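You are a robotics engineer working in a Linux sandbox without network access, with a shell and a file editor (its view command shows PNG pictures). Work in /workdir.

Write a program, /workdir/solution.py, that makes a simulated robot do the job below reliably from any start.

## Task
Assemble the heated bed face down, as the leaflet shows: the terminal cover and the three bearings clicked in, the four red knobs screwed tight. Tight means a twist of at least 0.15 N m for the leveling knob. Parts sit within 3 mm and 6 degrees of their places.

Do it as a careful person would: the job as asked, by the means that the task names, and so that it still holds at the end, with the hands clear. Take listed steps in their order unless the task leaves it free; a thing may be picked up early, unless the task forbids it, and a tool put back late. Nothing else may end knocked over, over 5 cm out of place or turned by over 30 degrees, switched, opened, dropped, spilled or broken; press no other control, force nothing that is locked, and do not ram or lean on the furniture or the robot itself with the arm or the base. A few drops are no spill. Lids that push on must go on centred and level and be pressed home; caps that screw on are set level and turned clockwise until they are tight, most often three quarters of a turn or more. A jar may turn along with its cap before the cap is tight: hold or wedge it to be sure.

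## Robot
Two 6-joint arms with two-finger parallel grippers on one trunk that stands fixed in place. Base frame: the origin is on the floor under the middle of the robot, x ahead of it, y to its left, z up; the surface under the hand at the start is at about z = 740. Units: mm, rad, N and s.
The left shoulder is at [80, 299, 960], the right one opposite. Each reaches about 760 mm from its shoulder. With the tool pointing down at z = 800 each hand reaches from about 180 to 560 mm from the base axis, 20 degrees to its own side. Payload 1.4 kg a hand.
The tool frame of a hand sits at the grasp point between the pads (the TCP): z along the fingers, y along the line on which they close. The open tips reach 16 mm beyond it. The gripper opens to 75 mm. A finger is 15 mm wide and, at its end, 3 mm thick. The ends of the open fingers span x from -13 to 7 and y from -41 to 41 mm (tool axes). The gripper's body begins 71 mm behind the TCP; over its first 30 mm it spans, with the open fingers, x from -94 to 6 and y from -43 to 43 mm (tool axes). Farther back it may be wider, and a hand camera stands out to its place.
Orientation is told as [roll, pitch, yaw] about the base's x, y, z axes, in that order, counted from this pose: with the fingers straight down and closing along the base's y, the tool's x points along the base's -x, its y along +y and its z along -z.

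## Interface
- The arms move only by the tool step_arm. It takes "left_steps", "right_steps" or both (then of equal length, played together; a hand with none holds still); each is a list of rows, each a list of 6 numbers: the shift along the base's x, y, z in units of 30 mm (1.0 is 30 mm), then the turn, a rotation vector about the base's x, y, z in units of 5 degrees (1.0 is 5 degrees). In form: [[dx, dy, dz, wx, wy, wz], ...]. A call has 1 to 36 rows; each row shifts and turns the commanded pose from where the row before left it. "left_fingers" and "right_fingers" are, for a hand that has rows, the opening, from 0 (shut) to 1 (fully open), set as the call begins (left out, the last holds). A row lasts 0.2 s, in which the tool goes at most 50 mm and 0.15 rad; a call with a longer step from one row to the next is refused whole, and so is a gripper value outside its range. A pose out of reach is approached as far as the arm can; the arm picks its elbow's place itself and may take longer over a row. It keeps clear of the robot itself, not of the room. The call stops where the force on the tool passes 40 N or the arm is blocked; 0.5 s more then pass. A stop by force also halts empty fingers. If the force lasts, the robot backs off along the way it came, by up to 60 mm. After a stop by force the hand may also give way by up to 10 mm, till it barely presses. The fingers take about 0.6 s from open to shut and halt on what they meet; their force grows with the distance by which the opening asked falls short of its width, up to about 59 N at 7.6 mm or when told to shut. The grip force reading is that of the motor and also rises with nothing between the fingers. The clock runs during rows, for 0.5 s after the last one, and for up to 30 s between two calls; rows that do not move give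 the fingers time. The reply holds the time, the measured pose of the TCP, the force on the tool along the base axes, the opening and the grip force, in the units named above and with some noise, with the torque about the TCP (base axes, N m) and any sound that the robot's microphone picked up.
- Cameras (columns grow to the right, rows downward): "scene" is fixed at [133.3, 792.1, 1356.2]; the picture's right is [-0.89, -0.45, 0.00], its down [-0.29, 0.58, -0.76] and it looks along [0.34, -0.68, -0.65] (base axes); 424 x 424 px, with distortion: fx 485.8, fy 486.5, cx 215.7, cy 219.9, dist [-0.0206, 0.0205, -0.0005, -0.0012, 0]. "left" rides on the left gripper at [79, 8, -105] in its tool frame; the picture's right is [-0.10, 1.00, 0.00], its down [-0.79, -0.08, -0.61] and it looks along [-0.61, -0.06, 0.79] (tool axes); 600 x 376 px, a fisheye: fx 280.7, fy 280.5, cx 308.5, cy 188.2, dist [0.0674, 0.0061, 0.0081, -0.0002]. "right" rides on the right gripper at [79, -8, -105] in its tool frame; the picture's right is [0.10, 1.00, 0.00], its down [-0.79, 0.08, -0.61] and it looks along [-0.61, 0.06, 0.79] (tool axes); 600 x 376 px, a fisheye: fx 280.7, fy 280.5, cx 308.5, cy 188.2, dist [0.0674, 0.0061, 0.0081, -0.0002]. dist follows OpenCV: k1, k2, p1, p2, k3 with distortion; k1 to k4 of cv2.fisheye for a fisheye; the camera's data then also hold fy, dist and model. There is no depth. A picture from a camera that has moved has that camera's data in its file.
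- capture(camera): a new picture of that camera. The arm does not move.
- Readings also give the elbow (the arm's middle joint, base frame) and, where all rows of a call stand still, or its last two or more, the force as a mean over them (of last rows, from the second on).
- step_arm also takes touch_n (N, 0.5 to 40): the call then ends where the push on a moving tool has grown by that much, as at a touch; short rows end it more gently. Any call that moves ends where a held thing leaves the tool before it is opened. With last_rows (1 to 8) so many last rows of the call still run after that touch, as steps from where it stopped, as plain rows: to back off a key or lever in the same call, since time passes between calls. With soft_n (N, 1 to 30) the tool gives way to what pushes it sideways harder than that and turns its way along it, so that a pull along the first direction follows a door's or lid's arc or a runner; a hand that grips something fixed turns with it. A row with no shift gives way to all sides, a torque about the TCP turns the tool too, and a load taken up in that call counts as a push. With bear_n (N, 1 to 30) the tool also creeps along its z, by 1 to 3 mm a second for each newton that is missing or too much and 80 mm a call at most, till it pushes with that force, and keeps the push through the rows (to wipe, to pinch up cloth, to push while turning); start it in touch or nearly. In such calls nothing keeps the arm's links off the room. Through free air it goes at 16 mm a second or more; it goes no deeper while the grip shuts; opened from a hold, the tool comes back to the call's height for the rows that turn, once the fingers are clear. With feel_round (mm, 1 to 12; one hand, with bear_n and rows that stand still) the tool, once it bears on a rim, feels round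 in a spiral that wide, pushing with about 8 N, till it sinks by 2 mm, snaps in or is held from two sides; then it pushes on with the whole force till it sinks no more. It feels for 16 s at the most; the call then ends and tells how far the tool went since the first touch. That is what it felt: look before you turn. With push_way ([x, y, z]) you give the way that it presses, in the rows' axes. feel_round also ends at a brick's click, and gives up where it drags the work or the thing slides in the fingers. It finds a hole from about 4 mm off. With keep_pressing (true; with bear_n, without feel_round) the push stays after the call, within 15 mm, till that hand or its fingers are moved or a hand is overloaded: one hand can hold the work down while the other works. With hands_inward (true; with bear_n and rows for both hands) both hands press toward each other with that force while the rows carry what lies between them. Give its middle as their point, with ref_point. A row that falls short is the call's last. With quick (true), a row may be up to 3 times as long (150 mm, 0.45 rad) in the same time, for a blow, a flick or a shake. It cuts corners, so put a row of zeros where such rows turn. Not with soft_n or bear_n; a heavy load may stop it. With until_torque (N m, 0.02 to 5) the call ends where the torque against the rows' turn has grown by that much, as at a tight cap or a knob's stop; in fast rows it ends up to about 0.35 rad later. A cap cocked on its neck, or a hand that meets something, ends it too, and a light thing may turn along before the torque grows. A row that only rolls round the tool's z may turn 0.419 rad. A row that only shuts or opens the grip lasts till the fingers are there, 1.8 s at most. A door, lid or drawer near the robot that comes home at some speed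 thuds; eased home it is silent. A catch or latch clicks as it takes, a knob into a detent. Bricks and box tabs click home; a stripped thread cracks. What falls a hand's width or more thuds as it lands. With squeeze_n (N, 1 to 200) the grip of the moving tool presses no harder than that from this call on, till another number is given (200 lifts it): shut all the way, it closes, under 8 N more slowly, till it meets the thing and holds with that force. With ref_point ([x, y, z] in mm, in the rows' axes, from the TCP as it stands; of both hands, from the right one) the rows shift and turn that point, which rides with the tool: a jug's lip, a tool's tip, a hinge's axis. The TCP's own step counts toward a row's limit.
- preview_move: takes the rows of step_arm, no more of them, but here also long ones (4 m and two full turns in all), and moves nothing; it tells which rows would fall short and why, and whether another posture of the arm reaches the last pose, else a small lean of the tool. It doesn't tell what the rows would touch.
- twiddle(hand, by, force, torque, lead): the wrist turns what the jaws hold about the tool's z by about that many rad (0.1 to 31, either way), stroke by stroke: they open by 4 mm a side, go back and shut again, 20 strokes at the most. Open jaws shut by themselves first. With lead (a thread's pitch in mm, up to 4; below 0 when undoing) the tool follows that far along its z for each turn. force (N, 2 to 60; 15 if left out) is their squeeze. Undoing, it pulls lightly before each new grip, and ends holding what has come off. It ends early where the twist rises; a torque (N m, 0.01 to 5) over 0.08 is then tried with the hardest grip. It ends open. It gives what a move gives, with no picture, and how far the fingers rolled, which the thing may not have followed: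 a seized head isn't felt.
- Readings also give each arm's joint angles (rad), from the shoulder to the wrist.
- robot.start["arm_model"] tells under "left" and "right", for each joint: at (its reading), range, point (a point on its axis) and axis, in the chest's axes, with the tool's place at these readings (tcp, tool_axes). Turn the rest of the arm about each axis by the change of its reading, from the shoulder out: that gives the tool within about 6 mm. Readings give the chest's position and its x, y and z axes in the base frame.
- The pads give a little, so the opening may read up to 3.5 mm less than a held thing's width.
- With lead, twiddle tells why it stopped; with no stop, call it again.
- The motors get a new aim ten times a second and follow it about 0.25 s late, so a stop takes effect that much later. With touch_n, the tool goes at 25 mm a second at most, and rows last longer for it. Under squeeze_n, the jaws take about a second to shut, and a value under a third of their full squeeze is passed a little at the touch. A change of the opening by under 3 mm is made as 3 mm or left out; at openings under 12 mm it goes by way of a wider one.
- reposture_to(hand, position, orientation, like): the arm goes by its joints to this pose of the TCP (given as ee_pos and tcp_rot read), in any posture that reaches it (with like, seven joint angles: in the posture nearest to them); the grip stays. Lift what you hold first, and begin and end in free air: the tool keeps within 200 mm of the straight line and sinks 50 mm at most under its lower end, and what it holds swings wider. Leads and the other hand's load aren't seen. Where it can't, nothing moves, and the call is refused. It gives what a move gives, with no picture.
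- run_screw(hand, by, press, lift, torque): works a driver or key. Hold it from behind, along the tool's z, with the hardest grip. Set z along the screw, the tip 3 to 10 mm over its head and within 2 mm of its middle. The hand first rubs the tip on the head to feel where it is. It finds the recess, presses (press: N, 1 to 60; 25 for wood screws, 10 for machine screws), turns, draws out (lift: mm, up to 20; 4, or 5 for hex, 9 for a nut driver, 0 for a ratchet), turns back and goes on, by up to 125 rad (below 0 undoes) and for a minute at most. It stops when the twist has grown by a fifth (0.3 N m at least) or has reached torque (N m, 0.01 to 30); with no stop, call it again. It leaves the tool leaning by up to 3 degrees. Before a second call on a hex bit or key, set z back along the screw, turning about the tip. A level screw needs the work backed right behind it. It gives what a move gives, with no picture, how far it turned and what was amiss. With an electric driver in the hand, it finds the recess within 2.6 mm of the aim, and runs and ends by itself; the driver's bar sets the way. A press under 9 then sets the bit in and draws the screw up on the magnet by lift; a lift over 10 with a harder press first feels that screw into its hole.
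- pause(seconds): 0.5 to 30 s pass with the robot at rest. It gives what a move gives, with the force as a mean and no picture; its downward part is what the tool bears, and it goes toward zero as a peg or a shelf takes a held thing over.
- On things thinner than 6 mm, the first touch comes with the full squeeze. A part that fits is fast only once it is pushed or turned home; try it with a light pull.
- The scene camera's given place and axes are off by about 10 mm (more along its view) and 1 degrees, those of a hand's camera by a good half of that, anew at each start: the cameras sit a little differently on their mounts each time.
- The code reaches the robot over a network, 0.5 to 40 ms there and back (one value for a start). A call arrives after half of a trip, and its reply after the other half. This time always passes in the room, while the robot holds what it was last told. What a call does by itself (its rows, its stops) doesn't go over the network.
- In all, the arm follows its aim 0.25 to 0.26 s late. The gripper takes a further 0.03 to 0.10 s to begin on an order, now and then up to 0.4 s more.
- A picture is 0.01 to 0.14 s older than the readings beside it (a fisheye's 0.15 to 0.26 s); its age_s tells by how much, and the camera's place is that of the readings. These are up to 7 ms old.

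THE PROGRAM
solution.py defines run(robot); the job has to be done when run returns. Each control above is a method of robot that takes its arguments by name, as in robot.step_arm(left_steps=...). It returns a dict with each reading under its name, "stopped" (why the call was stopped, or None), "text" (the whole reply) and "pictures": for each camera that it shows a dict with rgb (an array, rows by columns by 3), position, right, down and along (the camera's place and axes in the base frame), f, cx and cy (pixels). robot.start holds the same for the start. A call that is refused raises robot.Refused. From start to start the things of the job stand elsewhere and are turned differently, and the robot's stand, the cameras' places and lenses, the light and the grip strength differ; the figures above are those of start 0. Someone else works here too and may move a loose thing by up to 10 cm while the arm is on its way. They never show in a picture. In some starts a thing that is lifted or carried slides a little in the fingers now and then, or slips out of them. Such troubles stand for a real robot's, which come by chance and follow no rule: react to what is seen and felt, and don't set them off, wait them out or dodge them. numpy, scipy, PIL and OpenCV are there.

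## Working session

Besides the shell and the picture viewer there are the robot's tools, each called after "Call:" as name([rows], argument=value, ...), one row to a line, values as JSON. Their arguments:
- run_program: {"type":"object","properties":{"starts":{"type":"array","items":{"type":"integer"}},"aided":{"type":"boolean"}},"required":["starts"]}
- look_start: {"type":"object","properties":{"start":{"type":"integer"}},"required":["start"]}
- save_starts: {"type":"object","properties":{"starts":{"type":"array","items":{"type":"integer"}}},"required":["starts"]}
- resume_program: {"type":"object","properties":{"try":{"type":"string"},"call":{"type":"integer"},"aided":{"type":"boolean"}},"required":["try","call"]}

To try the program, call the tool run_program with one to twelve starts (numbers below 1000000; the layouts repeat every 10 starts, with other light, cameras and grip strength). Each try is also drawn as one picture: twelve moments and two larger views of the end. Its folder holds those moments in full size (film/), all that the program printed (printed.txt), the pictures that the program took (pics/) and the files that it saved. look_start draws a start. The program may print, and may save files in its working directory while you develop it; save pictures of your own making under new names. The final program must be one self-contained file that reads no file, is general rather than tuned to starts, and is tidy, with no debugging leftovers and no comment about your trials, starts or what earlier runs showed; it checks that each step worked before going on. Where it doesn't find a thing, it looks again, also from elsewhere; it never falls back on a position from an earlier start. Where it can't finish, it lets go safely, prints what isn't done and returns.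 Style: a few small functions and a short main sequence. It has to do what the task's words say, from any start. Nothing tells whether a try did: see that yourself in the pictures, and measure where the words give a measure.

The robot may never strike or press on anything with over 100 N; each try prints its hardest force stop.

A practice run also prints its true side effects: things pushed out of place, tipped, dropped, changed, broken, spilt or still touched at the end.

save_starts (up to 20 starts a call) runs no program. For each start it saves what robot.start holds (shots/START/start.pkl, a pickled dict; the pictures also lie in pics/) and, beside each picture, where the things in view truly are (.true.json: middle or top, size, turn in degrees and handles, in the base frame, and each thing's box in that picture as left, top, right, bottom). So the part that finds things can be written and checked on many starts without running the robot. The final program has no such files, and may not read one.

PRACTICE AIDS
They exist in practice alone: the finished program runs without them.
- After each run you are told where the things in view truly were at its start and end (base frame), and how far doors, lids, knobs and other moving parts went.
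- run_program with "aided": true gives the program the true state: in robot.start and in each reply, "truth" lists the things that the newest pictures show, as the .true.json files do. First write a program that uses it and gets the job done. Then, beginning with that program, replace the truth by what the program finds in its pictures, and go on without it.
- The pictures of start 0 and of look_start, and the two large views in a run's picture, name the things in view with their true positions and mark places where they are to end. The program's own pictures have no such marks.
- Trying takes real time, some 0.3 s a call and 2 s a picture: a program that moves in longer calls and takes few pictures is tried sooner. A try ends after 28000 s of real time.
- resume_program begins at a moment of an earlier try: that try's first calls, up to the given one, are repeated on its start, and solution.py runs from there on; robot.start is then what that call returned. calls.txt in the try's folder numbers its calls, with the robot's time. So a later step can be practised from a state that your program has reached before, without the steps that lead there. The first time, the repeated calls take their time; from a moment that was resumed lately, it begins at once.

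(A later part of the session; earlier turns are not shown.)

```bash
cd /workdir && cat p3_things.py p4_calib.py p5_bench.py
```

```text
# ---------------------------------------------------------------- the things
# Each thing's frame lies in the middle of its underside, as it stands on the table.

CORNERS = np.array([(1, 1), (-1, 1), (-1, -1), (1, -1)], float)
SCREWS, TERMINAL, HOLDERS = 75.33 * CORNERS, (0, 75), [(-28.2, 36.1), (28.2, 36.1), (0, -36.1)]
BED_TOP, PLATE_TOP = 4.0, 3.0
LIME = [block(34, 13.7, PLATE_TOP, 24.8)] + [box for at in np.array(HOLDERS) for box in (
    [block(53.1, 23, PLATE_TOP, 5, at)] + [block(3, 23, PLATE_TOP, 9, at + (x, 0)) for x in (-25.05, 25.05)]
    + [block(8.2, 3.4, PLATE_TOP, 15.8, at + corner * (19, 9.8)) for corner in CORNERS])]
SHAPES = {
    "cover": [block(31.6, 21.6, 0, 13.45)], "spacer": [cylinder(7.96, 0.3, 17.65)], "knob": [cylinder(18, 2.2, 12.6)],
    "bearing": [cylinder(7.5, -22.5, 22.5)[:, [2, 0, 1]] + (0, 0, 7.5)],
    "carriage": [block(112, 100, 0, PLATE_TOP), block(104, 94, 0, 16), LIME[0]] + [
        np.vstack([cylinder(9.25, 0, PLATE_TOP, 12, screw * share) for share in (0.55, 1)]) for screw in SCREWS],
    "bed": [block(180, 180, 0, BED_TOP), block(24, 14, 0, 14, TERMINAL)] + [cylinder(2, 0, 46, 8, at) for at in SCREWS]}


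def bed_outline(eye):
    """The rim, which is only roughly seen where its side mirrors the table, and the white line near it."""
    rim, line = plate(90 * CORNERS, BED_TOP, eye), loop(np.c_[86.55 * CORNERS, np.full(4, BED_TOP)])
    near = rim[:, 0, 2] == 0
    return [(rim[~near], "dull"), (rim[near] + (0, 0, 2), "rough"), (line + 0.03 * (line[:, ::-1] - line), "line")]


def plate_outline(eye):
    """The carriage's plate with its four round-ended arms."""
    angles = np.linspace(-40.4, 139.6, 9) * DEG
    quarter = np.vstack([(56, 38.15), SCREWS[0] + 9.25 * np.c_[np.cos(angles), np.sin(angles)], (41.5, 50.05)])
    rim = np.vstack([quarter, quarter[::-1] * (-1, 1), -quarter, quarter[::-1] * (1, -1)])
    return [(plate(rim, PLATE_TOP, eye), "dull")]


def knob_outline(eye):
    """The scalloped rim, low where it faces the eye and high where it doesn't, and the brass nut."""
    rim = loop(ring(1, 0, 72) * (18.05 - abs(np.sin(np.arange(72) * np.pi / 6)))[:, None])
    middle = rim.mean(1)[:, :2]
    facing = ((eye[:2] - middle) * middle).sum(1) / norm(middle, axis=1) / norm(eye[:2] - middle, axis=1)
    rim[..., 2] = np.where(facing > 0, 2.2, 12.6)[:, None]
    return [(rim[abs(facing) > 0.3], "red"), (loop(ring(3.85, 12.55)), "brass")]


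def bearing_outline(eye):
    """The band of the steel that doesn't mirror the table, and the dark end if it is in view."""
    angles, sight = np.arange(0, 360, 3) * DEG, ((0, 0, 7.5) - eye) / norm((0, 0, 7.5) - eye)
    facing = sight[1] * np.cos(angles) + sight[2] * np.sin(angles)
    sky = angles[(facing < 0) & (sight[2] > 2 * facing * np.sin(angles))]
    band = silhouette(np.array([(x, 7.5 * np.cos(angle), 7.5 + 7.5 * np.sin(angle)) for x in (-22.5, 22.5)
                                for angle in np.linspace(sky[0], sky[-1], 7)]), eye)
    if abs(eye[0]) < 22.5 + 0.25 * norm(eye):
        return [(band, "steel")]
    end = ring(6.5, 22.5 * np.sign(eye[0]))[:, [2, 0, 1]] + (0, 0, 7.5)
    return [(band[(band[..., 0] * eye[0] < 0).any(1)], "steel"), (silhouette(end, eye), "dark")]


OUTLINES = {"cover": lambda eye: [(silhouette(SHAPES["cover"][0], eye), "teal")],
            "spacer": lambda eye: [(silhouette(SHAPES["spacer"][0], eye), "red")],
            "carriage": lambda eye: [(cluster(LIME, eye), "lime")],
            "knob": knob_outline, "bearing": bearing_outline, "bed": bed_outline}


# ---------------------------------------------------------------- finding them

ON_TABLE = (15, 15, 1, 0.005, 0.005, 0.3)
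PATCH_SIZES = {"cover": (17, 36), "spacer": (11, 27), "knob": (20, 45), "bearing": (13, 34)}


def best_fit(view, outline, guess, yaws, spread, reach):
    return max((fit(view, outline, guess @ spin(2, yaw * DEG), spread, reach) for yaw in yaws), key=lambda f: f[1])


def colour_mask(rgb, kind):
    red, green, blue = np.moveaxis(rgb, -1, 0)
    reddish = red - 1.6 * green > 12
    return {"knob": reddish & (green < 0.29 * red), "spacer": reddish & (green >= 0.29 * red),
            "cover": (green - red > 25) & (blue > 0.72 * green),
            "carriage": (green > red + 10) & (red > 0.55 * green) & (blue < 0.5 * green),
            "bearing": (red - blue < 0.25 * red) & (abs(green - red) < 25)}[kind]


def patches(view, kind):
    """Patches of the kind's colour: their points just over the table, their size, and the share of wood round them."""
    rgb = view.rgb
    mask = (colour_mask(rgb, kind) & (view.hidden == 0)).astype(np.uint8)
    mask = cv2.morphologyEx(cv2.morphologyEx(mask, cv2.MORPH_CLOSE, np.ones((3, 3))), cv2.MORPH_OPEN, np.ones((2, 2)))
    count, labels, stats, _ = cv2.connectedComponentsWithStats(mask)
    wood, found = is_wood(rgb), []
    for label in range(1, count):
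        if 15 < stats[label, cv2.CC_STAT_AREA] < 9000:
            patch = (labels == label).astype(np.uint8)
            around = cv2.dilate(patch, np.ones((11, 11))) > cv2.dilate(patch, np.ones((5, 5)))
            points = view.on_plane(np.argwhere(patch)[:, ::-1], TABLE + 8)
            distance = norm(points.mean(0) - view.camera[:3, 3])
            if distance < 750 and (view.hidden[around] > 0).mean() < 0.15:
                found.append((points, np.sqrt(len(points)) * distance / view.focal[0], wood[around].mean()))
    return found


def sight(view, kind):
    """Frames of the loose things of a kind that a picture shows, each with how well it fits."""
    if kind == "carriage":
        return sight_carriage(view)
    found = []
    for points, size, wood in patches(view, kind):
        if PATCH_SIZES[kind][0] < size < PATCH_SIZES[kind][1] and wood > 0.4:
            yaws = {"spacer": [0], "knob": [0, 15]}.get(kind, range(0, 180, 30))
            reach = np.clip(1200 / norm(points.mean(0) - view.camera[:3, 3]), 3, 8)
            found.append(best_fit(view, OUTLINES[kind], level(*points.mean(0)[:2]), yaws, ON_TABLE, reach))
    return [(place, share) for place, share in found if share > 0.6]


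def sight_carriage(view):
    """The carriage, from the outline of its plate round the lime holders."""
    lime = [points for points, size, _ in patches(view, "carriage") if size > 10]
    found = []
    for points in sorted(lime, key=len)[-2:]:
        near = np.vstack([other for other in lime if norm(other.mean(0) - points.mean(0)) < 90])
        guess = level(*(near.min(0) + near.max(0))[:2] / 2)
        place, share = best_fit(view, plate_outline, guess, range(0, 90, 15), ON_TABLE, 14)
        if share > 0.4:
            found.append(best_fit(view, OUTLINES["carriage"], place, range(0, 360, 90), (2, 2, 1, 0.005, 0.005, 0.03), 3))
    return [(place, share) for place, share in found if share > 0.55]


def sight_bed(view):
    """The bed: a square that isn't wood with wood all round it, and the terminal on one side."""
    pixels = view.pixels(GRID)
    free = view.free(pixels).astype(np.float32)
    wood = is_wood(view.colours(pixels)) * free
    best = (0, None)
    for yaw in np.arange(0, 90, 10) * DEG:
        spots = np.stack(np.meshgrid(*[np.arange(-42, 43) * CELL] * 2, indexing="ij"), -1) @ spin(2, yaw)[:2, :2]
        inside, border = (np.float32(part / part.sum()) for part in
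                          (abs(spots).max(-1) < 85, abs(abs(spots).max(-1) - 107) < 12))
        score = cv2.filter2D(free - wood, -1, inside) + cv2.filter2D(wood, -1, border)
        x, y, _ = GRID[np.unravel_index(score.argmax(), score.shape)]
        best = max(best, (score.max(), level(x, y, yaw)), key=lambda pair: pair[0])
    if best[0] < 1.35:
        return []
    place, _ = fit(view, bed_outline, best[1], (20, 20, 20, 0.06, 0.06, 0.15), 12)
    place, share = fit(view, bed_outline, upright(place), ON_TABLE, 5)
    turned = [place @ spin(2, k * np.pi / 2) for k in range(4)]
    green = [(view.colours(view.pixels(apply(m, block(12, 6, 10, 10, TERMINAL)))) @ TINTS["teal"]).mean() for m in turned]
    return [(turned[np.argmax(green)], share)] if share > 0.5 and max(green) > 20 else []


def survey(arm, shift=0):
    """Pictures of the arm's half of the table; a shift gives other points of view."""
    views = []
    for swing, tilt, out in ((22, 0, 280), (20, 10, 430), (-10, 14, 470), (-36, 14, 470), (-42, 0, 300), (-10, 0, 270)):
        above = frame(arm.base * (1, 1, 0)) @ spin(2, (swing + 6 * shift) * DEG * arm.side)
        arm.travel(above @ frame((out, 0, TABLE + 200 - 25 * shift)) @ spin(1, -tilt * DEG) @ DOWN, 75)
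        views.append(View(arm))
    return views


def gather(views, kind):
    """Where these pictures show things of a kind, the surest first."""
    seen = [(place, share / norm(place[:3, 3] - view.camera[:3, 3])) for view in views for place, share in sight(view, kind)]
    things = []
    for place, weight in sorted(seen, key=lambda pair: -pair[1]):
        same = [thing for thing in things if norm(thing[0][:2, 3] - place[:2, 3]) < 18]
        if same:
            same[0][1] += weight
        else:
            things.append([place, weight])
    return [upright(place) for place, _ in sorted(things, key=lambda thing: -thing[1])]


# ---------------------------------------------------------------- maps of the table

CELL = 4.0
GRID = np.stack(np.meshgrid(np.arange(100, 900, CELL), np.arange(-700, 700, CELL), [TABLE], indexing="ij"), -1)[:, :, 0]


def cells(points):
    """Rows and columns of the map under these points."""
    spots = np.clip(np.round((points[..., :2] - GRID[0, 0, :2]) / CELL), 0, np.array(GRID.shape[:2]) - 1).astype(int)
    return spots[..., 0], spots[..., 1]


def spanned(points):
    """The cells within the hull of these points."""
    hull = cv2.convexHull(np.stack(cells(points)[::-1], -1).astype(np.int32))
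    return cv2.fillConvexPoly(np.zeros(GRID.shape[:2], np.uint8), hull, 1) > 0


def distance_from(mask):
    return cv2.distanceTransform((~mask).astype(np.uint8), cv2.DIST_L2, 5) * CELL


def corners_of(kind, place):
    return apply(place, np.vstack(SHAPES[kind]))


def relief(things):
    """How high these things stand over each cell."""
    heights = np.zeros(GRID.shape[:2])
    for kind, place in things:
        for body in SHAPES[kind]:
            heights = np.maximum(heights, spanned(apply(place, body)) * (apply(place, body)[:, 2].max() - TABLE))
    return heights


def bare_wood(view):
    """The cells that a picture shows to be bare."""
    pixels = view.pixels(GRID)
    return view.free(pixels) & is_wood(view.colours(pixels)) & (norm(GRID - view.camera[:3, 3], axis=-1) < 700)
# ---------------------------------------------------------------- calibration

ERROR_SPREAD = np.r_[0.02, 0.02, 0.02, 0.05, 0.05, 0.05, 10, 10, 4, 0.003, 0.003, 4, 4, 9, 0.008, 0.008, 0.008]


def adjust(arm, sightings, tips, bed, doubt):
    """Fit the arm's errors to views of the bed and of the fingertips; returns where the bed lies."""
    def place(x):
        return bed @ frame((doubt * x[17], doubt * x[18], 0), (0, 0, doubt * x[19] / 100))

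    def misses(x):
        errors, rows = x[:17] * ERROR_SPREAD, [x]
        for view, seen in sightings:
            found = arm.tool(view.joints, view.way, errors) @ arm.eye(errors) @ seen
            rows.append(gap(place(x), found) / np.repeat([0.6, 0.0025], 3))
        if tips is not None:
            rows.append((sightings[0][0].project(apply(inv(arm.eye(errors)), TIPS)) - tips).ravel() / 0.3)
        return np.concatenate(rows)

    x = least_squares(misses, np.r_[arm.errors / ERROR_SPREAD, 0, 0, 0], loss="soft_l1", f_scale=2, xtol=1e-3).x
    arm.errors = x[:17] * ERROR_SPREAD
    return place(x)


def aimed(arm, spot, distance, tilt, roll, lean=0.0, row=-0.3):
    """A tool frame from which the camera sees the spot at that distance, clear of the fingers."""
    out = spot[:2] - arm.base[:2]
    turn = spin(2, np.arctan2(out[1], out[0])) @ spin(1, -tilt) @ spin(0, lean) @ spin(2, roll) @ DOWN
    sight = apply(arm.eye(), distance * np.array([0, np.sin(row), np.cos(row)]))
    return frame(spot) @ turn @ frame(-sight)


def find_bed(arm, known):
    """Look round till the bed is in view; returns about where it lies, and the pictures."""
    for shift in range(3):
        views = survey(arm, shift)
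        beds = [found for view in views for found in sight_bed(view)]
        if beds or known is not None:
            return upright(max(beds, key=lambda found: found[1])[0]) if beds else known, views
    raise Trouble("the bed was not found")


def calibrate(arm, known):
    """Look at the bed from many sides to learn where the arm truly is; returns where the bed lies.

    Where the other arm has placed the bed already (known), this arm takes that place over.
    """
    (bed, views), sightings, scatter = find_bed(arm, known), [], np.random.default_rng(0)
    for roll in np.array([0, -25, -60, -100, -80, -40, -10, 10, 50, 80, 100, 60, 20, 0]) * DEG * arm.side:
        for _ in range(60):
            tool = aimed(arm, bed[:3, 3], scatter.uniform(220, 360), scatter.uniform(0, 0.7), roll,
                         scatter.uniform(-0.35, 0.35), scatter.uniform(-0.35, -0.15))
            if np.isfinite(arm.strain(tool)) and min(tool[2, 3], (tool @ arm.eye())[2, 3] - 30) > TABLE + 85:
                break
        else:
            continue
        arm.travel(tool)
        view = View(arm)
        views.append(view)
        found, share = fit(view, bed_outline, bed, (30, 30, 15, 0.08, 0.08, 0.15), 14 if sightings[2:] else 40)
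        if share > 0.45:
            sightings.append((view, inv(view.camera) @ found))
            bed = adjust(arm, sightings, fingertips(views), bed, 30)
    if len(sightings) < 6:
        raise Trouble("the bed was seen too seldom to calibrate the %s arm" % arm.name)
    return bed if known is None else adjust(arm, sightings, fingertips(views), known, 0)
# ---------------------------------------------------------------- the bench

# seats: where the parts go, on the bed. symmetry: in how many turns a part fits. widths: across its y and x.
# grip: where the pads go. entry: how far over its seat it first meets the bed. deep: how much lower it is
# surely on. play: how far off it may be.
Kind = namedtuple("Kind", "seats symmetry widths grip entry deep play")
KINDS = {"cover": Kind([(*TERMINAL, BED_TOP)], 2, (21.6, 31.6), (0, 0, 9), 10, 6, 0.6),
         "spacer": Kind([(*at, BED_TOP) for at in SCREWS], 24, (16, 16), (0, 0, 10), 42, 6, 1.0),
         "carriage": Kind([(0, 0, 22)], 1, (13.7, 34), (0, 0, 17), 24, 6, 0.7),
         "bearing": Kind([(*at, 27) for at in HOLDERS], 2, (15, 45), (0, 0, 8.5), 4, 2.7, 0.7),
         "knob": Kind([(*at, 29) for at in SCREWS], 24, (35, 35), (0, 0, 9), 17, 5, 0.5),
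         "bed": Kind([], 1, (14, 24), (*TERMINAL, 10.5), 0, 0, 0)}


def holders_outline(eye):
    """The lime parts of the carriage as it sits on the bed."""
    return [(cluster([box + KINDS["carriage"].seats[0] for box in LIME], eye), "lime")]


def measure(view, kind, guess, doubt):
    """Where a thing stands, about doubt from a guess and at its height; None if it isn't there."""
    yaws = (-10, 0, 10) if kind == "knob" else (0,)
    place, share = best_fit(view, OUTLINES[kind], guess, yaws, (doubt, doubt, 0.5, 0.003, 0.003, 0.1), doubt + 2)
    dev("locate", view, kind, guess, place, share)  # DEV
    return place if share > 0.45 else None


def locate(view, kind, guess, doubt):
    place = measure(view, kind, guess, doubt)
    if place is None:
        raise Trouble("the %s is not where it should be" % kind)
    return place


class Bench:
    """The two arms, and what is known of where things lie."""

    def __init__(self, robot):
        self.arms = [Arm(robot, name) for name in ("left", "right")]
        self.arms[0].other, self.arms[1].other = self.arms[::-1]
        self.bed, self.loose, self.mounted = None, [], []
        self.turns, self.tight = dict.fromkeys(KINDS["knob"].seats, 0), []
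        self.table = self.clutter = np.zeros(GRID.shape[:2], bool)

    def make_room(self, worker=None):
        """Take all arms but this one out of the way."""
        for arm in self.arms:
            park = frame((270, 420 * arm.side, 930)) @ DOWN
            if arm is not worker and norm(gap(arm.tool(), park)[:3]) > 30:
                arm.travel(park)

    def snaps(self):
        return sum(arm.snaps for arm in self.arms)

    def things(self):
        return [("bed", self.bed)] + [(kind, self.bed @ seat) for kind, seat in self.mounted] + self.loose

    def heights(self, without):
        """How high things stand over each cell of the table."""
        return np.maximum(relief([thing for thing in self.things() if thing[1] is not without]), 16 * self.clutter)

    def take_stock(self, shift=0):
        """Look over the whole table for the bed, the loose parts and whatever else stands about."""
        views = []
        for arm in self.arms:
            self.make_room(arm)
            views += survey(arm, shift)
        beds = [found for view in views for found in sight_bed(view)]
        if beds:
            bed = upright(max(beds, key=lambda found: found[1])[0])
            self.bed = bed @ spin(2, np.round(heading(inv(bed) @ self.bed) / np.pi * 2) * np.pi / 2)
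        self.loose = []
        for view in views:
            for kind, place in self.things():
                view.hide(place, SHAPES[kind])
        for kind, facts in KINDS.items():
            wanted = len(facts.seats) - sum(other == kind for other, _ in self.mounted)
            self.loose += [(kind, place) for place in gather(views, kind)[:wanted]] if wanted > 0 else []
        self.table = self.table | spanned(np.vstack([corners_of(*thing) for thing in self.things()]))
        other = ~np.any([bare_wood(view) for view in views], axis=0) & (distance_from(relief(self.things()) > 0) > 20)
        other &= GRID[..., 0] > GRID[self.table][:, 0].min()
        self.clutter = cv2.morphologyEx(other.astype(np.uint8), cv2.MORPH_OPEN, np.ones((3, 3))) > 0
        dev("stock", self)  # DEV

    def look(self, arm, doubt=5):
        """Take a picture and place the bed by it; with a bearing in hand, by the holders."""
        view = View(arm)
        by_holders = arm.load is not None and arm.load.kind == "bearing"
        if arm.load is not None:
            check_load(view)
            view.hide(view.tool @ arm.load.hold, SHAPES[arm.load.kind])
        plain = copy.copy(view)
        for kind, seat in self.mounted:
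            if kind == "bearing" or not by_holders:
                view.hide(self.bed @ seat, SHAPES[kind])
        bed, share = fit(view, holders_outline if by_holders else bed_outline, upright(self.bed),
                         (doubt, doubt, 0.8, 0.003, 0.003, 0.03), doubt + 2)
        dev("look", view, by_holders, self.bed, bed, share)  # DEV
        if share < 0.4:
            raise Trouble("the bed is not where it should be")
        self.bed = bed
        return plain
```

```bash
cd /workdir && cat p6_plan.py p7_hands.py
```

```text
# ---------------------------------------------------------------- choosing grips

PAD, TIP = np.array([-0.5, 0, 9]), np.array([3, 0, 14])      # where the fingers grip, and where they press
TURNS, TILTS = np.arange(24) * 15 * DEG, np.arange(-12, 47, 3.6) * DEG
FINGER_POINTS = np.array([(x, y, z) for z, outer, back in ((14, 3, -3), (4, 5, -11), (-6, 7, -13), (-16, 9, -16),
                                                           (-29, 15, -24), (-42, 22, -34), (-62, 24, -45))
                          for x in (back, 6) for y in (0, outer)], float)
CAMERA_POINTS = np.array([(85, 0, -113) + 25 * np.array([np.cos(a) * np.cos(b), np.sin(b), np.sin(a) * np.cos(b)])
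                          for a in (0, 0.8, 1.6) for b in (-0.9, 0, 0.9)])
Move = namedtuple("Move", "cost arm kind place grip width goal")


def hand(point, yaw, tilt, at=PAD):
    """The tool with its pads at the point, the fingers pointing tilt from the vertical toward yaw."""
    return frame(point) @ spin(2, yaw) @ spin(1, -tilt) @ DOWN @ frame(-at)


def grips(kind):
    """Tool frames in a part's frame, by turn and tilt."""
    return np.array([[hand(np.add(KINDS[kind].grip, (0, 0, 2.5 * abs(np.sin(tilt)))), turn, tilt)
                      for tilt in TILTS] for turn in TURNS])


def grip_width(kind, turn):
    return KINDS[kind].widths[turn // 6 % 2]


def askew(kind, every):
    """Infinite for the turns at which the fingers would not lie flat on the part."""
    return np.where((np.arange(24) % every == 0) | (KINDS[kind].symmetry == 24), 0, np.inf)[:, None]


def crowding(tools, points, heights):
    """A cost for points of the hand that come near things; infinite where they would touch."""
    points = np.swapaxes(tools[..., :3, :3] @ points.T + tools[..., :3, 3:], -1, -2)
    near, touch = ((points[..., 2] < TABLE + 1 + cv2.dilate(heights, np.ones((size, size)))[cells(points)]).any(-1)
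                   for size in (5, 2))
    return np.where(touch, np.inf, 2.0 * near)


def effort(arms, kind, places, heights):
    """How awkward each grip is at these places, by place, arm, turn and tilt."""
    tools = np.array(places)[:, None, None] @ grips(kind)
    cost = crowding(tools, CAMERA_POINTS, heights) + (TILTS / 0.7) ** 2
    return np.stack([cost + np.maximum(arm.strain(tools), arm.strain(lifted(tools, 80))) for arm in arms], 1)


def effort_to_take(arms, kind, place, heights):
    """As effort, with the room that the open fingers need."""
    cost = effort(arms, kind, [place], heights)[0] + askew(kind, 6)
    for turn, tools in enumerate(place @ grips(kind)):
        finger = FINGER_POINTS + (0, grip_width(kind, turn) / 2 + 8, 0)
        cost[:, turn] += crowding(tools, np.vstack([finger, finger * (1, -1, 1)]), heights)
    return cost


def cheapest(costs):
    return (costs.min(), *np.unravel_index(costs.argmin(), costs.shape))


def plan(bench, kind, place, seat, avoid=None):
    """The best first move toward a seat: straight there, or to a free spot for a better grip.

    With avoid (a mask of cells), the part is only to be moved clear of these.
    """
    heights = bench.heights(place)
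    taking = effort_to_take(bench.arms, kind, place, heights)
    setting = effort(bench.arms, kind, [seat], heights * (avoid is None))[0] + ((TILTS - 0.08) / 0.27) ** 2
    period = 24 // KINDS[kind].symmetry
    setting = np.stack([np.roll(setting, -turn, 1) for turn in range(0, 24, period)])
    setting += askew(kind, 12 if kind == "bearing" else 6)
    cost, variant, arm, turn, tilt = cheapest(taking + setting + (0 if avoid is None else np.inf))
    best = (cost, arm, turn, tilt, seat @ spin(2, TURNS[variant * period]))
    room = distance_from((heights > 0) | (False if avoid is None else avoid))
    radius = norm(corners_of(kind, np.eye(4))[:, :2], axis=1).max()
    free = bench.table & (room > radius + (8 if kind == "carriage" else 28)) & (GRID[..., 0] < 600)
    for spot in GRID[::6, ::6][free[::6, ::6]] if cost > 5 else []:
        resting = effort(bench.arms, kind, [frame(spot)], heights)[0]
        resting = np.stack([np.roll(resting, -turn, 1) for turn in range(24)])
        onward = (resting + setting.min(0)).min((1, 2, 3), keepdims=True) + 3 + norm(spot - place[:3, 3]) / 300
        cost, yaw, arm, turn, tilt = cheapest(taking + resting + onward)
        best = min(best, (cost, arm, turn, tilt, level(*spot[:2], TURNS[yaw])), key=lambda option: option[0])
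    cost, arm, turn, tilt, goal = best
    return Move(cost, bench.arms[arm], kind, place, grips(kind)[turn, tilt], grip_width(kind, turn), goal)


def plan_rake(bench, kind, place):
    """The arm, the tool frame on the part and the pull that leave it easiest to grip."""
    heights, options = bench.heights(place), []
    room, top = distance_from(heights > 0), SHAPES[kind][0][:, 2].max()
    for arm, veer in itertools.product(bench.arms, np.arange(-40, 41, 10) * DEG):
        way = apply(spin(2, arm.azimuth(place[:3, 3]) + veer), (-1, 0, 0))
        spot = apply(place, (0, 0, top)) - 18 * way * (kind == "bearing")
        gain = effort_to_take(bench.arms, kind, frame(55 * way) @ place, heights).min()
        tight = max(30 - room[cells(place[:3, 3] + np.outer(range(20, 90, 10), way))].min(), 0)
        for tilt, roll in itertools.product(np.arange(10, 64, 4) * DEG, (0, -1.6, 1.6)):
            tool = hand(spot, arm.azimuth(spot), tilt, TIP) @ spin(2, roll)
            tool = frame(spot - apply(tool, TIP)) @ tool
            tools = np.array([frame(shift) @ tool for shift in ((0, 0, 60), (0, 0, -top), 70 * way - (0, 0, top))])
            cost = (arm.strain(tools) + crowding(tools, CAMERA_POINTS, heights)).max() + (tilt / 0.5) ** 2
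            options.append((cost + gain + tight + abs(veer), arm, tool, 70 * way))
    cost, arm, tool, pull = min(options, key=lambda option: option[0])
    if not np.isfinite(cost):
        raise Trouble("the %s is out of reach" % kind)
    return arm, tool, pull


def berth(bench):
    """A place for the bed at which each arm reaches the screws on its side, and the cells on the way there."""
    skew = (heading(bench.bed) + np.pi / 4) % (np.pi / 2) - np.pi / 4
    here, borne = corners_of("bed", bench.bed), [(*at, 0) for at in (*10 * CORNERS, TERMINAL)]
    beside, fixed, best = distance_from(spanned(here)) < 5, distance_from(bench.clutter), (np.inf,)
    parts = [(distance_from(relief([part]) > 0), 4 if part[0] == "carriage" else 0.4) for part in bench.loose]
    for x, y in itertools.product(range(390, 470, 6), range(-60, 61, 6)):
        goal = level(x, y, heading(bench.bed) - np.clip(skew, -0.4, 0.4))
        screws = apply(goal, KINDS["knob"].seats)
        reach = np.hypot(screws[:, 0] - 60, 300 - abs(screws[:, 1])).max()
        way = spanned(np.vstack([here, corners_of("bed", goal)])) & ~beside
        cost = (max(reach - 500, 0) / 5 + max(20 - fixed[way].min(initial=99), 0) + abs(y) / 40
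                + norm(gap(bench.bed, goal)[:2]) / 80 + 30 * (~bench.table[cells(apply(goal, borne))]).sum()
                + sum(toll for distance, toll in parts if distance[way].min(initial=99) < 14))
        best = min(best, (cost, goal, way), key=lambda option: option[0])
    return best[1:]
# ---------------------------------------------------------------- handling

STIFFNESS = np.array([80, 80, 80, 10, 10, 10]) * 1e3       # N mm for a radian
SEARCH = [(0, 0), (-1, 0), (1, 0), (-2, 0), (2, 0), (0, 1), (0, -1), (-1, 1), (1, -1), (1, 1), (-1, -1)]
Load = namedtuple("Load", "kind hold width origin")


def swing_down(arm, point):
    """Which way the point goes, for each mm that it sinks, when only the shoulder gives."""
    way = jacobian(arm.base, arm.joints, point)[:3, 1]
    return way / -way[2]


def dab(arm, depth, force=4):
    """Sink by the shoulder alone, to that depth or until it presses; returns how far it sank."""
    top = arm.tool()[2, 3]
    lever = -jacobian(arm.base, arm.joints, arm.tool()[:3, 3])[2, 1]
    limit, step = FRICTION[1] + force * lever / STIFFNESS[1], 0.036
    while top - arm.tool()[2, 3] < depth and arm.aim[1] - arm.joints[1] < limit:
        if arm.play(np.linspace(arm.aim, arm.aim + np.eye(6)[1] * step, 4)[1:]):
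            break
        step = 0.014
    return top - arm.tool()[2, 3]


def touch(arm, tool, point):
    """Come down gently on whatever lies under a tool frame; returns how far beyond it the tool went."""
    above = frame(-4 * swing_down(arm, apply(tool, point))) @ tool
    arm.line(above, 8)
    arm.settle(above, point, 1.0, rise=0.5)
    dab(arm, 16, 3)
    return (tool - arm.tool())[2, 3]


def press(arm, joints, force):
    """Push straight down with the fingertips, each joint wound up for its share."""
    lever = jacobian(arm.base, joints, apply(chain(arm.base, joints)[-1], TIP))[2]
    arm.play(np.linspace(arm.aim, joints - force * lever / STIFFNESS, 4)[1:])


def check_load(view):
    """Make sure that the part is still in the fingers, and keep track of it if it has slid."""
    load = view.arm.load
    if view.width < load.width - 4.5:
        raise Trouble("the %s slipped out of the fingers" % load.kind)
    expected = view.tool @ load.hold
    found, share = fit(view, OUTLINES[load.kind], expected, (2, 2, 2, 0.05, 0.05, 0.05), 8)
    before, after = (view.pixels(corners_of(load.kind, place)) for place in (expected, found))
    dev("load", view, expected, found, share, norm(after - before, axis=1).mean())  # DEV
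    if share > 0.6 and norm(after - before, axis=1).mean() > 2:
        view.arm.load = load._replace(hold=inv(view.tool) @ found)


def straddle(arm, tool, within, lever):
    """Come straight down to a tool frame, with the open fingers on either side of a part."""
    if arm.tool()[2, 3] > tool[2, 3] + 10:
        arm.line(lifted(tool, 20), 8)
        arm.settle(lifted(tool, 20), PAD, 2.5, lever=20, rise=0.3)
        arm.line(tool, 7)
    arm.settle(tool, PAD, within, lever)


def pick(bench, move):
    """Take a part as planned; returns the move's goal, turned to suit how a round part was met."""
    arm, kind, is_round = move.arm, move.kind, KINDS[move.kind].symmetry == 24
    dev("move", bench, move)  # DEV
    bench.make_room(arm)
    arm.travel(lifted(move.place @ move.grip, 35), move.width + 16)
    arm.rest()
    found = locate(View(arm), kind, move.place, 6)
    straddle(arm, level(*found[:2, 3], heading(move.place if is_round else found)) @ move.grip, 1.0, 50)
    arm.grip(move.width - 6)
    if abs(arm.width - move.width + 1) > 3:
        raise Trouble("the grip missed the %s" % kind)
    view = View(arm)
    centred = upright(frame(-apply(inv(view.tool) @ found, KINDS[kind].grip)[1] * view.tool[:3, 1]) @ found)
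    found = measure(view, kind, centred, 2)
    found = centred if found is None else found
    dev("hold", view, centred, found)  # DEV
    arm.load = Load(kind, inv(view.tool) @ found, move.width, found)
    bench.loose = [part for part in bench.loose if part[1] is not move.place]
    return move.goal @ spin(2, heading(inv(move.place) @ found) * is_round)


def rake(bench, kind, place):
    """Draw a part that cannot be gripped to a better place with the fingertips."""
    arm, tool, pull = plan_rake(bench, kind, place)
    bench.make_room(arm)
    arm.travel(lifted(tool, 40), 0)
    found = locate(View(arm), kind, place, 8)
    touch(arm, frame(gap(place, found)[:3] * (1, 1, 0)) @ tool, TIP)
    dev("rake", arm, tool, pull)  # DEV
    arm.line(frame(pull - (0, 0, 15)) @ arm.tool(), 4)
    dev("rake", arm, tool, pull)  # DEV
    arm.line(lifted(arm.tool(), 40), 8)
    bench.take_stock()


def carry(arm, tool):
    arm.travel(tool, height=110 if arm.load.kind == "carriage" else 85)


def release(arm):
    """Open the fingers and draw them up."""
    arm.relax()
    arm.grip(arm.load.width + 10)
    arm.load = None
    arm.line(lifted(arm.tool(), 30), 8)


def put_down(bench, arm, goal):
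    """Set the part in hand on the table."""
    kind, tool = arm.load.kind, goal @ inv(arm.load.hold)
    carry(arm, lifted(tool, 20))
    touch(arm, tool, PAD)
    place = upright(arm.held())
    release(arm)
    bench.loose.append((kind, upright(locate(View(arm), kind, place, 6))))


def line_up(bench, arm, door, shift):
    """Hold the part just so that, on sinking, it meets the bed at the door; returns its height over that."""
    facts = KINDS[arm.load.kind]
    for _ in range(3):
        hold, target = arm.load.hold, frame(shift) @ bench.bed @ door
        way = swing_down(arm, target[:3, 3])
        arm.settle(frame(-2.5 * way) @ target @ inv(hold), hold[:3, 3], 0.6 * facts.play,
                   lever=60 if arm.load.kind == "carriage" else 20, rise=0.45)
        bench.look(arm)
        miss = gap(frame(shift) @ bench.bed @ door, arm.held())
        dev("miss", miss, way)  # DEV
        if norm(miss[:3] + way * miss[2]) < 0.65 * facts.play and miss[2] > 0.3:
            break
    return miss[2]


def insert(bench, arm, seat, offsets):
    """Bring the part in hand down to its seat, feeling for the way in at one offset after another."""
    facts = KINDS[arm.load.kind]
    door = lifted(seat, facts.entry)
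    tool = bench.bed @ door @ inv(arm.load.hold)
    ahead = -tool[:3, 0] * (1, 1, 0) / norm(tool[:2, 0])
    high = lifted(tool, max(TABLE + 85 - tool[2, 3], 14))
    back = frame(-40 * ahead) @ high
    carry(arm, back if np.isfinite(arm.strain(back)) else high)
    bench.look(arm, 8)
    arm.travel(lifted(bench.bed @ door, 14) @ inv(arm.load.hold))
    bench.look(arm)
    arm.line(lifted(bench.bed @ door, 5) @ inv(arm.load.hold), 5)
    for along, across in itertools.islice(offsets, 7):
        height = line_up(bench, arm, door, 1.3 * facts.play * (along * ahead + across * np.cross((0, 0, 1), ahead)))
        depth = dab(arm, height + facts.deep + 1) - height
        dev("dab", arm, along, across, depth)  # DEV
        if depth > facts.deep:
            break
        arm.relax()
        arm.nudge(-np.eye(6)[1] * 0.008)
    else:
        raise Trouble("the %s did not go on" % arm.load.kind)
    if facts.entry > 10:
        arm.line(lifted(bench.bed @ seat, 2) @ inv(arm.load.hold), 4)
    dab(arm, 10, 3)
    dev("seated", arm, gap(bench.bed @ seat, arm.held()))  # DEV
    if gap(bench.bed @ seat, arm.held())[2] > 8:
        raise Trouble("the %s did not go down to its seat" % arm.load.kind)


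def click(arm, kind, place):
    """Press on a part's top with the fingertips until it is heard to snap in; returns whether it did."""
    top = apply(place, (0, 0, SHAPES[kind][0][:, 2].max()))
    tool = frame(top - apply(arm.tool(), TIP)) @ arm.tool()
    snaps = arm.snaps
    arm.grip(5)
    touch(arm, tool, TIP)
    joints = arm.joints
    for force in range(10, 35, 4):
        if arm.snaps == snaps:
            press(arm, joints, force)
            dev("press", arm, force, tool)  # DEV
    arm.relax()
    arm.line(lifted(tool, 22), 8)
    return arm.snaps > snaps
```

```bash
cd /workdir && cat p8_knobs.py p9_main.py devlog.py summ.sh mo.py
```

```text
# ---------------------------------------------------------------- tightening
# A knob is turned by the wrist alone, in strokes, while the other hand holds the bed down.

ROLL, LEAD, HOLD, TIGHT = 1.83, 0.7, 12, 0.36      # TIGHT is a reading in N m, of which about 0.1 is friction


def hold_down(bench, arm):
    """Press on the middle of the bed's edge on this arm's side."""
    def tool():
        spots = apply(bench.bed, [(*TERMINAL, 17.5), (0, -79, BED_TOP), (79, 0, BED_TOP), (-79, 0, BED_TOP)])
        spot = max(spots, key=lambda point: point[1] * arm.side)
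        return hand(spot, arm.azimuth(spot), 38 * DEG, TIP)

    bench.make_room(arm)
    arm.travel(lifted(tool(), 50), 0)
    bench.look(arm, 8)
    if abs(touch(arm, tool(), TIP)) > 7:
        raise Trouble("the bed could not be held down")
    press(arm, arm.joints, HOLD)


def wrist_path(arm, joints, centre, rolls):
    """Joint angles that keep the pads over the centre while the hand rolls."""
    joints, path = np.array(joints), []
    for joints[5] in rolls:
        for _ in range(3):
            pad = apply(arm.tool(joints, 0), PAD)
            joints[3:5] += np.linalg.solve(jacobian(arm.base, joints, pad)[:2, 3:5], (centre - pad)[:2])
        path.append(joints.copy())
    return path


def stroke(arm, centre, roll, **options):
    rolls = np.linspace(arm.joints[5], roll, int(abs(roll - arm.joints[5]) / 0.125) + 2)
    return arm.follow(wrist_path(arm, arm.joints, centre, rolls[1:]), **options)


def stroke_start(arm, centre):
    """The tool frame in which a stroke begins; the wrist then stands right over the knob."""
    joints = arm.solve(hand(centre, arm.azimuth(centre), 10.4 * DEG))
    return arm.tool(wrist_path(arm, joints, centre, [ROLL])[0], 0)


def try_tight(arm, centre):
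    """Turn on in small steps with a hard grip, as long as the knob resists; returns whether it is tight."""
    arm.grip(0)
    twists = []
    for joints in wrist_path(arm, arm.joints, centre, np.arange(arm.joints[5] - 0.14, -ROLL, -0.14)):
        arm.play([joints] * 3)
        twists.append(arm.reply[arm.name + "_torque"][2])
        dev("twist", arm)  # DEV
        if len(twists) > 1 and min(twists[-2:]) >= TIGHT:
            return True
    return False


def tighten(bench, arm, at):
    """Run a knob down its screw, stroke by stroke, until it is tight."""
    centre = apply(upright(bench.bed), (*at[:2], 37.5))
    arm.travel(lifted(stroke_start(arm, centre), 30), 46)
    for _ in range(20):
        turns = bench.turns[at]
        knob = locate(View(arm), "knob", lifted(level(*centre[:2]), max(at[2] - LEAD * turns, 25)), 4)
        centre[:2] = knob[:2, 3]
        straddle(arm, stroke_start(arm, centre), 2.0, 20)
        arm.grip(33)
        if arm.width < 33.6:
            raise Trouble("the grip missed the knob")
        stopped = stroke(arm, centre, -ROLL, until_torque=0.2)
        dev("stroke", bench, arm, centre, turns, stopped)  # DEV
        if stopped:
            press(arm.other, arm.other.joints, HOLD)
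        tight = (stopped or turns > 6.5) and try_tight(arm, centre)
        bench.turns[at] += (ROLL - arm.joints[5]) / (2 * np.pi)
        arm.relax()
        arm.grip(46)
        if tight:
            arm.line(lifted(arm.tool(), 30), 8)
            bench.tight.append(at)
            return
        stroke(arm, centre, ROLL)
    raise Trouble("a knob did not come tight")


def tighten_side(bench, arm):
    """Tighten the two knobs on an arm's side."""
    seats = sorted(KINDS["knob"].seats, key=lambda at: -arm.side * apply(bench.bed, at)[1])[:2]
    hold_down(bench, arm.other)
    for at in seats:
        if at not in bench.tight:
            tighten(bench, arm, at)
    arm.other.relax()
    arm.other.line(lifted(arm.other.tool(), 40), 8)
    let_go(bench)
# ---------------------------------------------------------------- the job

def get_ready(bench):
    """Calibrate both arms against the bed, and find the parts."""
    bench.bed = None
    for arm in bench.arms:
        bench.make_room(arm)
        bench.bed = calibrate(arm, bench.bed)
    bench.take_stock()


def clear_way(bench):
    """Move the parts aside that lie between the bed and its berth; returns the berth."""
    for attempt in range(4):
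        goal, way = berth(bench)
        zone = spanned(np.vstack([corners_of("bed", bench.bed), corners_of("bed", goal)]))
        parts = [part for part in bench.loose if distance_from(relief([part]) > 0)[way].min(initial=99) < 14]
        if not parts:
            return goal
        for kind, place in parts:
            move = plan(bench, kind, place, goal @ frame(KINDS[kind].seats[0]), zone)
            if np.isfinite(move.cost):
                put_down(bench, move.arm, pick(bench, move))
        bench.take_stock(attempt % 3)
    raise Trouble("the way for the bed could not be cleared")


def bring_bed_near(bench):
    """Slide the bed, by its terminal, to where the arms reach all four screws."""
    goal = clear_way(bench)
    if norm(gap(bench.bed, goal) * (1, 1, 0, 0, 0, 100)) < 10:
        return
    heights = bench.heights(bench.bed)
    cost, index, turn, tilt = cheapest(effort_to_take(bench.arms, "bed", bench.bed, heights)
                                       + effort(bench.arms, "bed", [goal], heights)[0])
    if not np.isfinite(cost):
        raise Trouble("the bed is out of reach")
    arm = bench.arms[index]
    pick(bench, Move(cost, arm, "bed", upright(bench.bed), grips("bed")[turn, tilt], grip_width("bed", turn), goal))
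    tool, lag = lifted(goal, 1.5) @ inv(arm.load.hold), np.zeros(3)
    try:
        arm.line(lifted(arm.tool(), 1.5))
        for _ in range(3):
            if norm(gap(arm.tool(), tool)[:2]) > 4:
                arm.line(frame(lag) @ tool, 6)
                lag[:2] = np.clip(lag[:2] + 0.8 * gap(arm.tool(), tool)[:2], -20, 20)
    finally:
        bench.bed = upright(arm.held())
        release(arm)
    bench.look(arm, 8)
    if norm(gap(bench.bed, goal)[:2]) > 15:
        raise Trouble("the bed did not come along")


def fetch(bench, kind, at):
    """Take the handiest part of a kind with a grip that suits the seat; returns the arm and the part's seat."""
    for _ in range(6):
        seat = bench.bed @ frame(at)
        moves = [plan(bench, kind, place, seat) for other, place in bench.loose if other == kind]
        if not moves:
            raise Trouble("no %s was found" % kind)
        move = min(moves, key=lambda option: option.cost)
        if not np.isfinite(move.cost):
            rake(bench, kind, move.place)
            continue
        goal = pick(bench, move)
        if norm(gap(goal, seat)[:3]) < 1:
            return move.arm, inv(bench.bed) @ goal
        put_down(bench, move.arm, goal)
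    raise Trouble("no good grip on the %s was found" % kind)


def on_seat(bench, arm, seat, load):
    """Look whether a part that was in this arm's hand lies on its seat."""
    tool = lifted(bench.bed @ seat, 30) @ inv(load.hold)
    if norm(gap(arm.tool(), tool)[:3]) > 20:
        arm.travel(tool, load.width + 16)
    view = bench.look(arm, 8)
    if load.kind == "bearing":
        floor = view.pixels(apply(bench.bed @ seat, [(x, 0, 0) for x in range(-12, 13, 2)]))
        dev("floor", view, floor)  # DEV
        return colour_mask(view.colours(floor), "carriage").mean() < 0.3
    found = measure(view, load.kind, bench.bed @ seat, 2)
    return found is not None and norm(gap(bench.bed @ seat, found)[:3]) < 3


def mount(bench, kind, at):
    """Put a part on its seat, and click it in if it is of that kind."""
    offsets, snaps, last = itertools.cycle(SEARCH), bench.snaps(), []

    def attempt():
        if not (last and on_seat(bench, *last)):
            arm, seat = fetch(bench, kind, at)
            last[:] = arm, seat, arm.load
            insert(bench, arm, seat, offsets)
            last[2] = arm.load
            release(arm)
            if not on_seat(bench, *last):
                raise Trouble("the %s is not on its seat" % kind)
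        arm, seat, load = last
        if kind in ("cover", "bearing") and bench.snaps() == snaps and not click(arm, kind, bench.bed @ seat):
            arm.grip(load.width + 14)
            straddle(arm, bench.bed @ seat @ inv(load.hold), 1.5, 20)
            arm.grip(load.width - 6)
            arm.load = load
            raise Trouble("the %s did not click in" % kind)
        bench.mounted.append((kind, seat))

    retry(bench, attempt)


def mount_all(bench, kind):
    """Fill all seats of a kind, beginning far from where the parts lie."""
    middle = np.mean([place[:3, 3] for other, place in bench.loose if other == kind] or [bench.bed[:3, 3]], axis=0)
    for at in sorted(KINDS[kind].seats, key=lambda at: -norm(apply(bench.bed, at) - middle)):
        mount(bench, kind, at)


def let_go(bench):
    """Put back what a hand still holds, and take both arms out of the way."""
    for arm in bench.arms:
        arm.relax()
        try:
            if arm.load is not None and arm.width > arm.load.width - 4.5:
                put_down(bench, arm, arm.load.origin)
        except Trouble as trouble:
            print("While letting go:", trouble)
        if arm.width < 70:
            arm.grip(arm.width + 10)
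        arm.load = None
    bench.make_room()


def retry(bench, job, *details):
    """Do a job; after any trouble, let go, look round anew and try again."""
    for attempt in range(6):
        try:
            if attempt:
                let_go(bench)
            if attempt and bench.table.any():
                bench.take_stock((attempt - 1) % 3)
            return job(*details)
        except Trouble as trouble:
            print("Trouble:", trouble)
            dev("trouble", bench, trouble)  # DEV
    raise Trouble("six tries failed")


STEPS = [("finding the bed and the parts", lambda bench: retry(bench, get_ready, bench)),
         ("bringing the bed within reach", lambda bench: retry(bench, bring_bed_near, bench)),
         ("clicking in the terminal cover", lambda bench: mount_all(bench, "cover")),
         ("putting on the spacers", lambda bench: mount_all(bench, "spacer")),
         ("putting on the carriage", lambda bench: mount_all(bench, "carriage")),
         ("clicking in the bearings", lambda bench: mount_all(bench, "bearing")),
         ("putting on the knobs", lambda bench: mount_all(bench, "knob")),
         ("tightening the left knobs", lambda bench: retry(bench, tighten_side, bench, bench.arms[0])),
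         ("tightening the right knobs", lambda bench: retry(bench, tighten_side, bench, bench.arms[1]))]


def run(robot):
    bench = Bench(robot)
    for number, (_, step) in enumerate(STEPS):
        try:
            step(bench)
        except (Trouble, robot.Refused) as trouble:
            print("Stopped (%s). Not done: %s." % (trouble, "; ".join(name for name, _ in STEPS[number:])))
            break
    else:
        print("The heated bed is assembled.")
    let_go(bench)
"""DEV hooks: logging, overlays, checkpoints"""
import pickle,time,os,json,numpy as np,cv2
import sol as S
from sol import *
import dbg
from dbg import overlay,NAMES
from PIL import Image
R=[None];BASE=[0];T0=time.time();ABORT=[99];NT=[0]
def call(): return BASE[0]+len(R[0].log)-1
def f6(g): return np.array2string((g*np.repeat([1,57.3],3)).round(1),separator=',').replace(' ','')
def pic(view,items,tag):
    im=overlay(view,items,sc=2,mask=True);os.makedirs('o',exist_ok=True);Image.fromarray(im).save('o/%04d_%s.jpg'%(call(),tag),quality=85)
def tr(kind,near=None):
    L=[t for t in (R[0].truth or []) if t['name']==NAMES[kind]]
    if not L: return ''
    t=min(L,key=lambda t:norm(np.array(t['centre'])-near));return 'T%s y%d t%d'%([int(x) for x in t['centre']],t['yaw'],t['tilt'])
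def st(a):
    r=a.reply;n=a.name
    return 'F%s T%s w%.1f/%d dq%s %s %s'%(np.round(r.get(n+'_mean force',r[n+'_wrist_force'])).astype(int).tolist(),r[n+'_torque'][2],a.width,r[n+'_finger_force'],((a.aim-a.joints)*1000).round().astype(int).tolist(),r['stopped'] or '',r.get('heard') or '')
def P(*a): print(call(),*a)
def dev(tag,*a):
    if tag=='locate':
        v,kind,g,p,s=a;P(' locate',kind,f6(gap(g,p)),'%.2f'%s,'w%.1f'%v.width,tr(kind,p[:3,3]+(0,0,7)));pic(v,[(OUTLINES[kind],p)],'loc_'+kind)
    elif tag=='stock':
        b=a[0];P('stock bed',b.bed[:2,3].round(),round(heading(b.bed)/DEG),' '.join('%s%s'%(k[:2],p[:2,3].round().astype(int).tolist()) for k,p in b.loose).replace(', ',','))
    elif tag=='look':
        v,h,b0,b,s=a;P('  look',f6(gap(upright(b0),b)),'%.2f'%s);l=v.arm.load
        pic(v,[(holders_outline if h else bed_outline,b)]+([(OUTLINES[l.kind],v.tool@l.hold)] if l else []),'look')
    elif tag=='load':
        v,e,f,s,sh=a;P('  load',f6(gap(e,f)),'%.2f shift %.1f w%.1f'%(s,sh,v.width))
    elif tag=='floor':
        v,f=a;P('  floor %.2f'%colour_mask(v.colours(f),'carriage').mean(),tr('bearing',v.on_plane(f[6],TABLE+34)))
    elif tag=='hold':
        v,c,f=a;P('  hold',(v.tool[:3,:3].T@gap(c,f)[:3]).round(1))
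    elif tag=='rake':
        arm,t,p=a;P(' RAKE',arm.name,'tilt %.0f roll %.0f'%(np.arccos(-t[2,2])/DEG,arm.joints[5]/DEG),apply(arm.tool(),TIP).round(),p.round(),st(arm))
    elif tag=='move':
        b,m=a;t=m.place@m.grip;P('MOVE',m.kind,m.arm.name,'cost %.1f tilt %.0f roll %.0f w%.0f'%(m.cost,np.arccos(-t[2,2])/DEG,m.arm.solve(t)[5]/DEG,m.width),m.place[:2,3].round(),'->',m.goal[:3,3].round(),'t %.0f real %.0f'%(m.arm.reply['t'],time.time()-T0))
    elif tag=='miss':
        m,w=a;P('  miss',(m[:3]+w*m[2])[:2].round(2),'h %.1f'%m[2],f6(m).split(',',3)[3])
    elif tag=='dab':
        arm,x,y,d=a;P(' DAB',x,y,'%.1f'%d,st(arm))
    elif tag=='seated':
        P(' seated',f6(a[1]),st(a[0]))
    elif tag=='placed':
        v,kind,g=a;p,s=fit(v,OUTLINES[kind],g,(2,2,.5,.003,.003,.03),4);P(' placed',f6(np.r_[(inv(g)@p)[:3,3],0,0,0]),'%.2f'%s,tr(kind,g[:3,3]));pic(v,[(OUTLINES[kind],p)],'placed')
    elif tag=='press':
        arm,f,t=a;P('  press',f,gap(t,arm.tool())[:3].round(1),st(arm))
    elif tag=='twist':
        P('   twist q5 %.2f'%a[0].joints[5],st(a[0]))
    elif tag=='stroke':
        b,arm,c,turns,stopped=a;o=b.arms[arm is b.arms[0]]
        P(' stroke %.2f'%turns,(apply(arm.tool(),PAD)-c).round(1),'q5 %.2f'%arm.joints[5],st(arm),stopped or '','| other',np.round(arm.reply[o.name+'_wrist_force']))
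    elif tag=='trouble':
        NT[0]+=1;P('TROUBLE',a[1])
        if NT[0]>=ABORT[0]: raise SystemExit('abort')
    else: P(tag,*a)
S.dev=dev
def save(bench,k):
    pickle.dump((bench,k,call()),open('step%d.pkl'%k,'wb'));P('== step',k,'t %.0f real %.0f'%(max(a.reply['t'] for a in bench.arms),time.time()-T0))
def begin(robot,path=None,abort=3):
    R[0]=robot;ABORT[0]=abort
    if path is None: return Bench(robot),0
    bench,k,BASE[0]=pickle.load(open('/workdir/runs/'+path,'rb'))
    for a in bench.arms: a.robot=robot
    return bench,k
def steps(bench,first,last=99):
    try:
        for k in range(first,min(last,len(STEPS))):
            STEPS[k][1](bench);save(bench,k+1)
        let_go(bench);print('DONE')
    finally: print('\n\n')
#!/bin/bash
# compact summary of runs: summ.sh RUNNO [starts]
n=$1; shift
for d in ${@:-$(ls -d /workdir/runs/${n}_* | sed 's/.*start//')}; do printf "\n== $d:"; awk '
/DAB/{printf " [%s,%s:%s]",$3,$4,$5; next}
/MOVE/{printf " %s%s",substr($3,1,2),($0~/ 740\.\]/)?">":""; next}
/RAKE/{printf " R"; next}
/ press .*snap/{printf " snap%s",$3; next}
/ stroke /{n++; if($0~/stopped/)printf " stop%s",$3; next}
/ twist /{tw=$0; sub(/.*\] T/,"",tw); sub(/ .*/,"",tw); printf " T%s",tw; next}
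/ load /{if($6>2)printf " sh%s/%s",$6,$4; next}
/TROUBLE/{$2="";printf "\n   !%s\n  ",substr($0,1,110); next}
/Error|^While/{printf "\n   !%s",$0; next}
/== step/{last=$0; if($4==9)printf "\n   calls %s t %s real %s",$1,$6,$8}' /workdir/runs/${n}_start$d/o.txt; done; echo
# mo.py cols x0 y0 x1 y1 scale run:call ... -> v/a.png  (crops of overlays; coordinates in camera pixels)
import sys,glob,numpy as np,cv2
from PIL import Image
cols=int(sys.argv[1]);x0,y0,x1,y1=map(int,sys.argv[2:6]);sc=float(sys.argv[6]);ims=[]
for a in sys.argv[7:]:
    r,c=a.split(':');r=r.replace('_','_start');f=sorted(glob.glob(f'runs/{r}/o/{int(c):04d}_*'))[-1]
    im=np.array(Image.open(f))[2*y0:2*y1,2*x0:2*x1];im=cv2.resize(im,None,fx=sc/2,fy=sc/2,interpolation=cv2.INTER_AREA)
    cv2.putText(im,a,(3,14),0,0.5,(255,255,0),1);ims.append(im)
h,w=ims[0].shape[:2];W=np.zeros((h*((len(ims)+cols-1)//cols),w*cols,3),np.uint8)
for k,i in enumerate(ims): W[k//cols*h:k//cols*h+h,k%cols*w:k%cols*w+w]=i
Image.fromarray(W).save('v/a.png')
```

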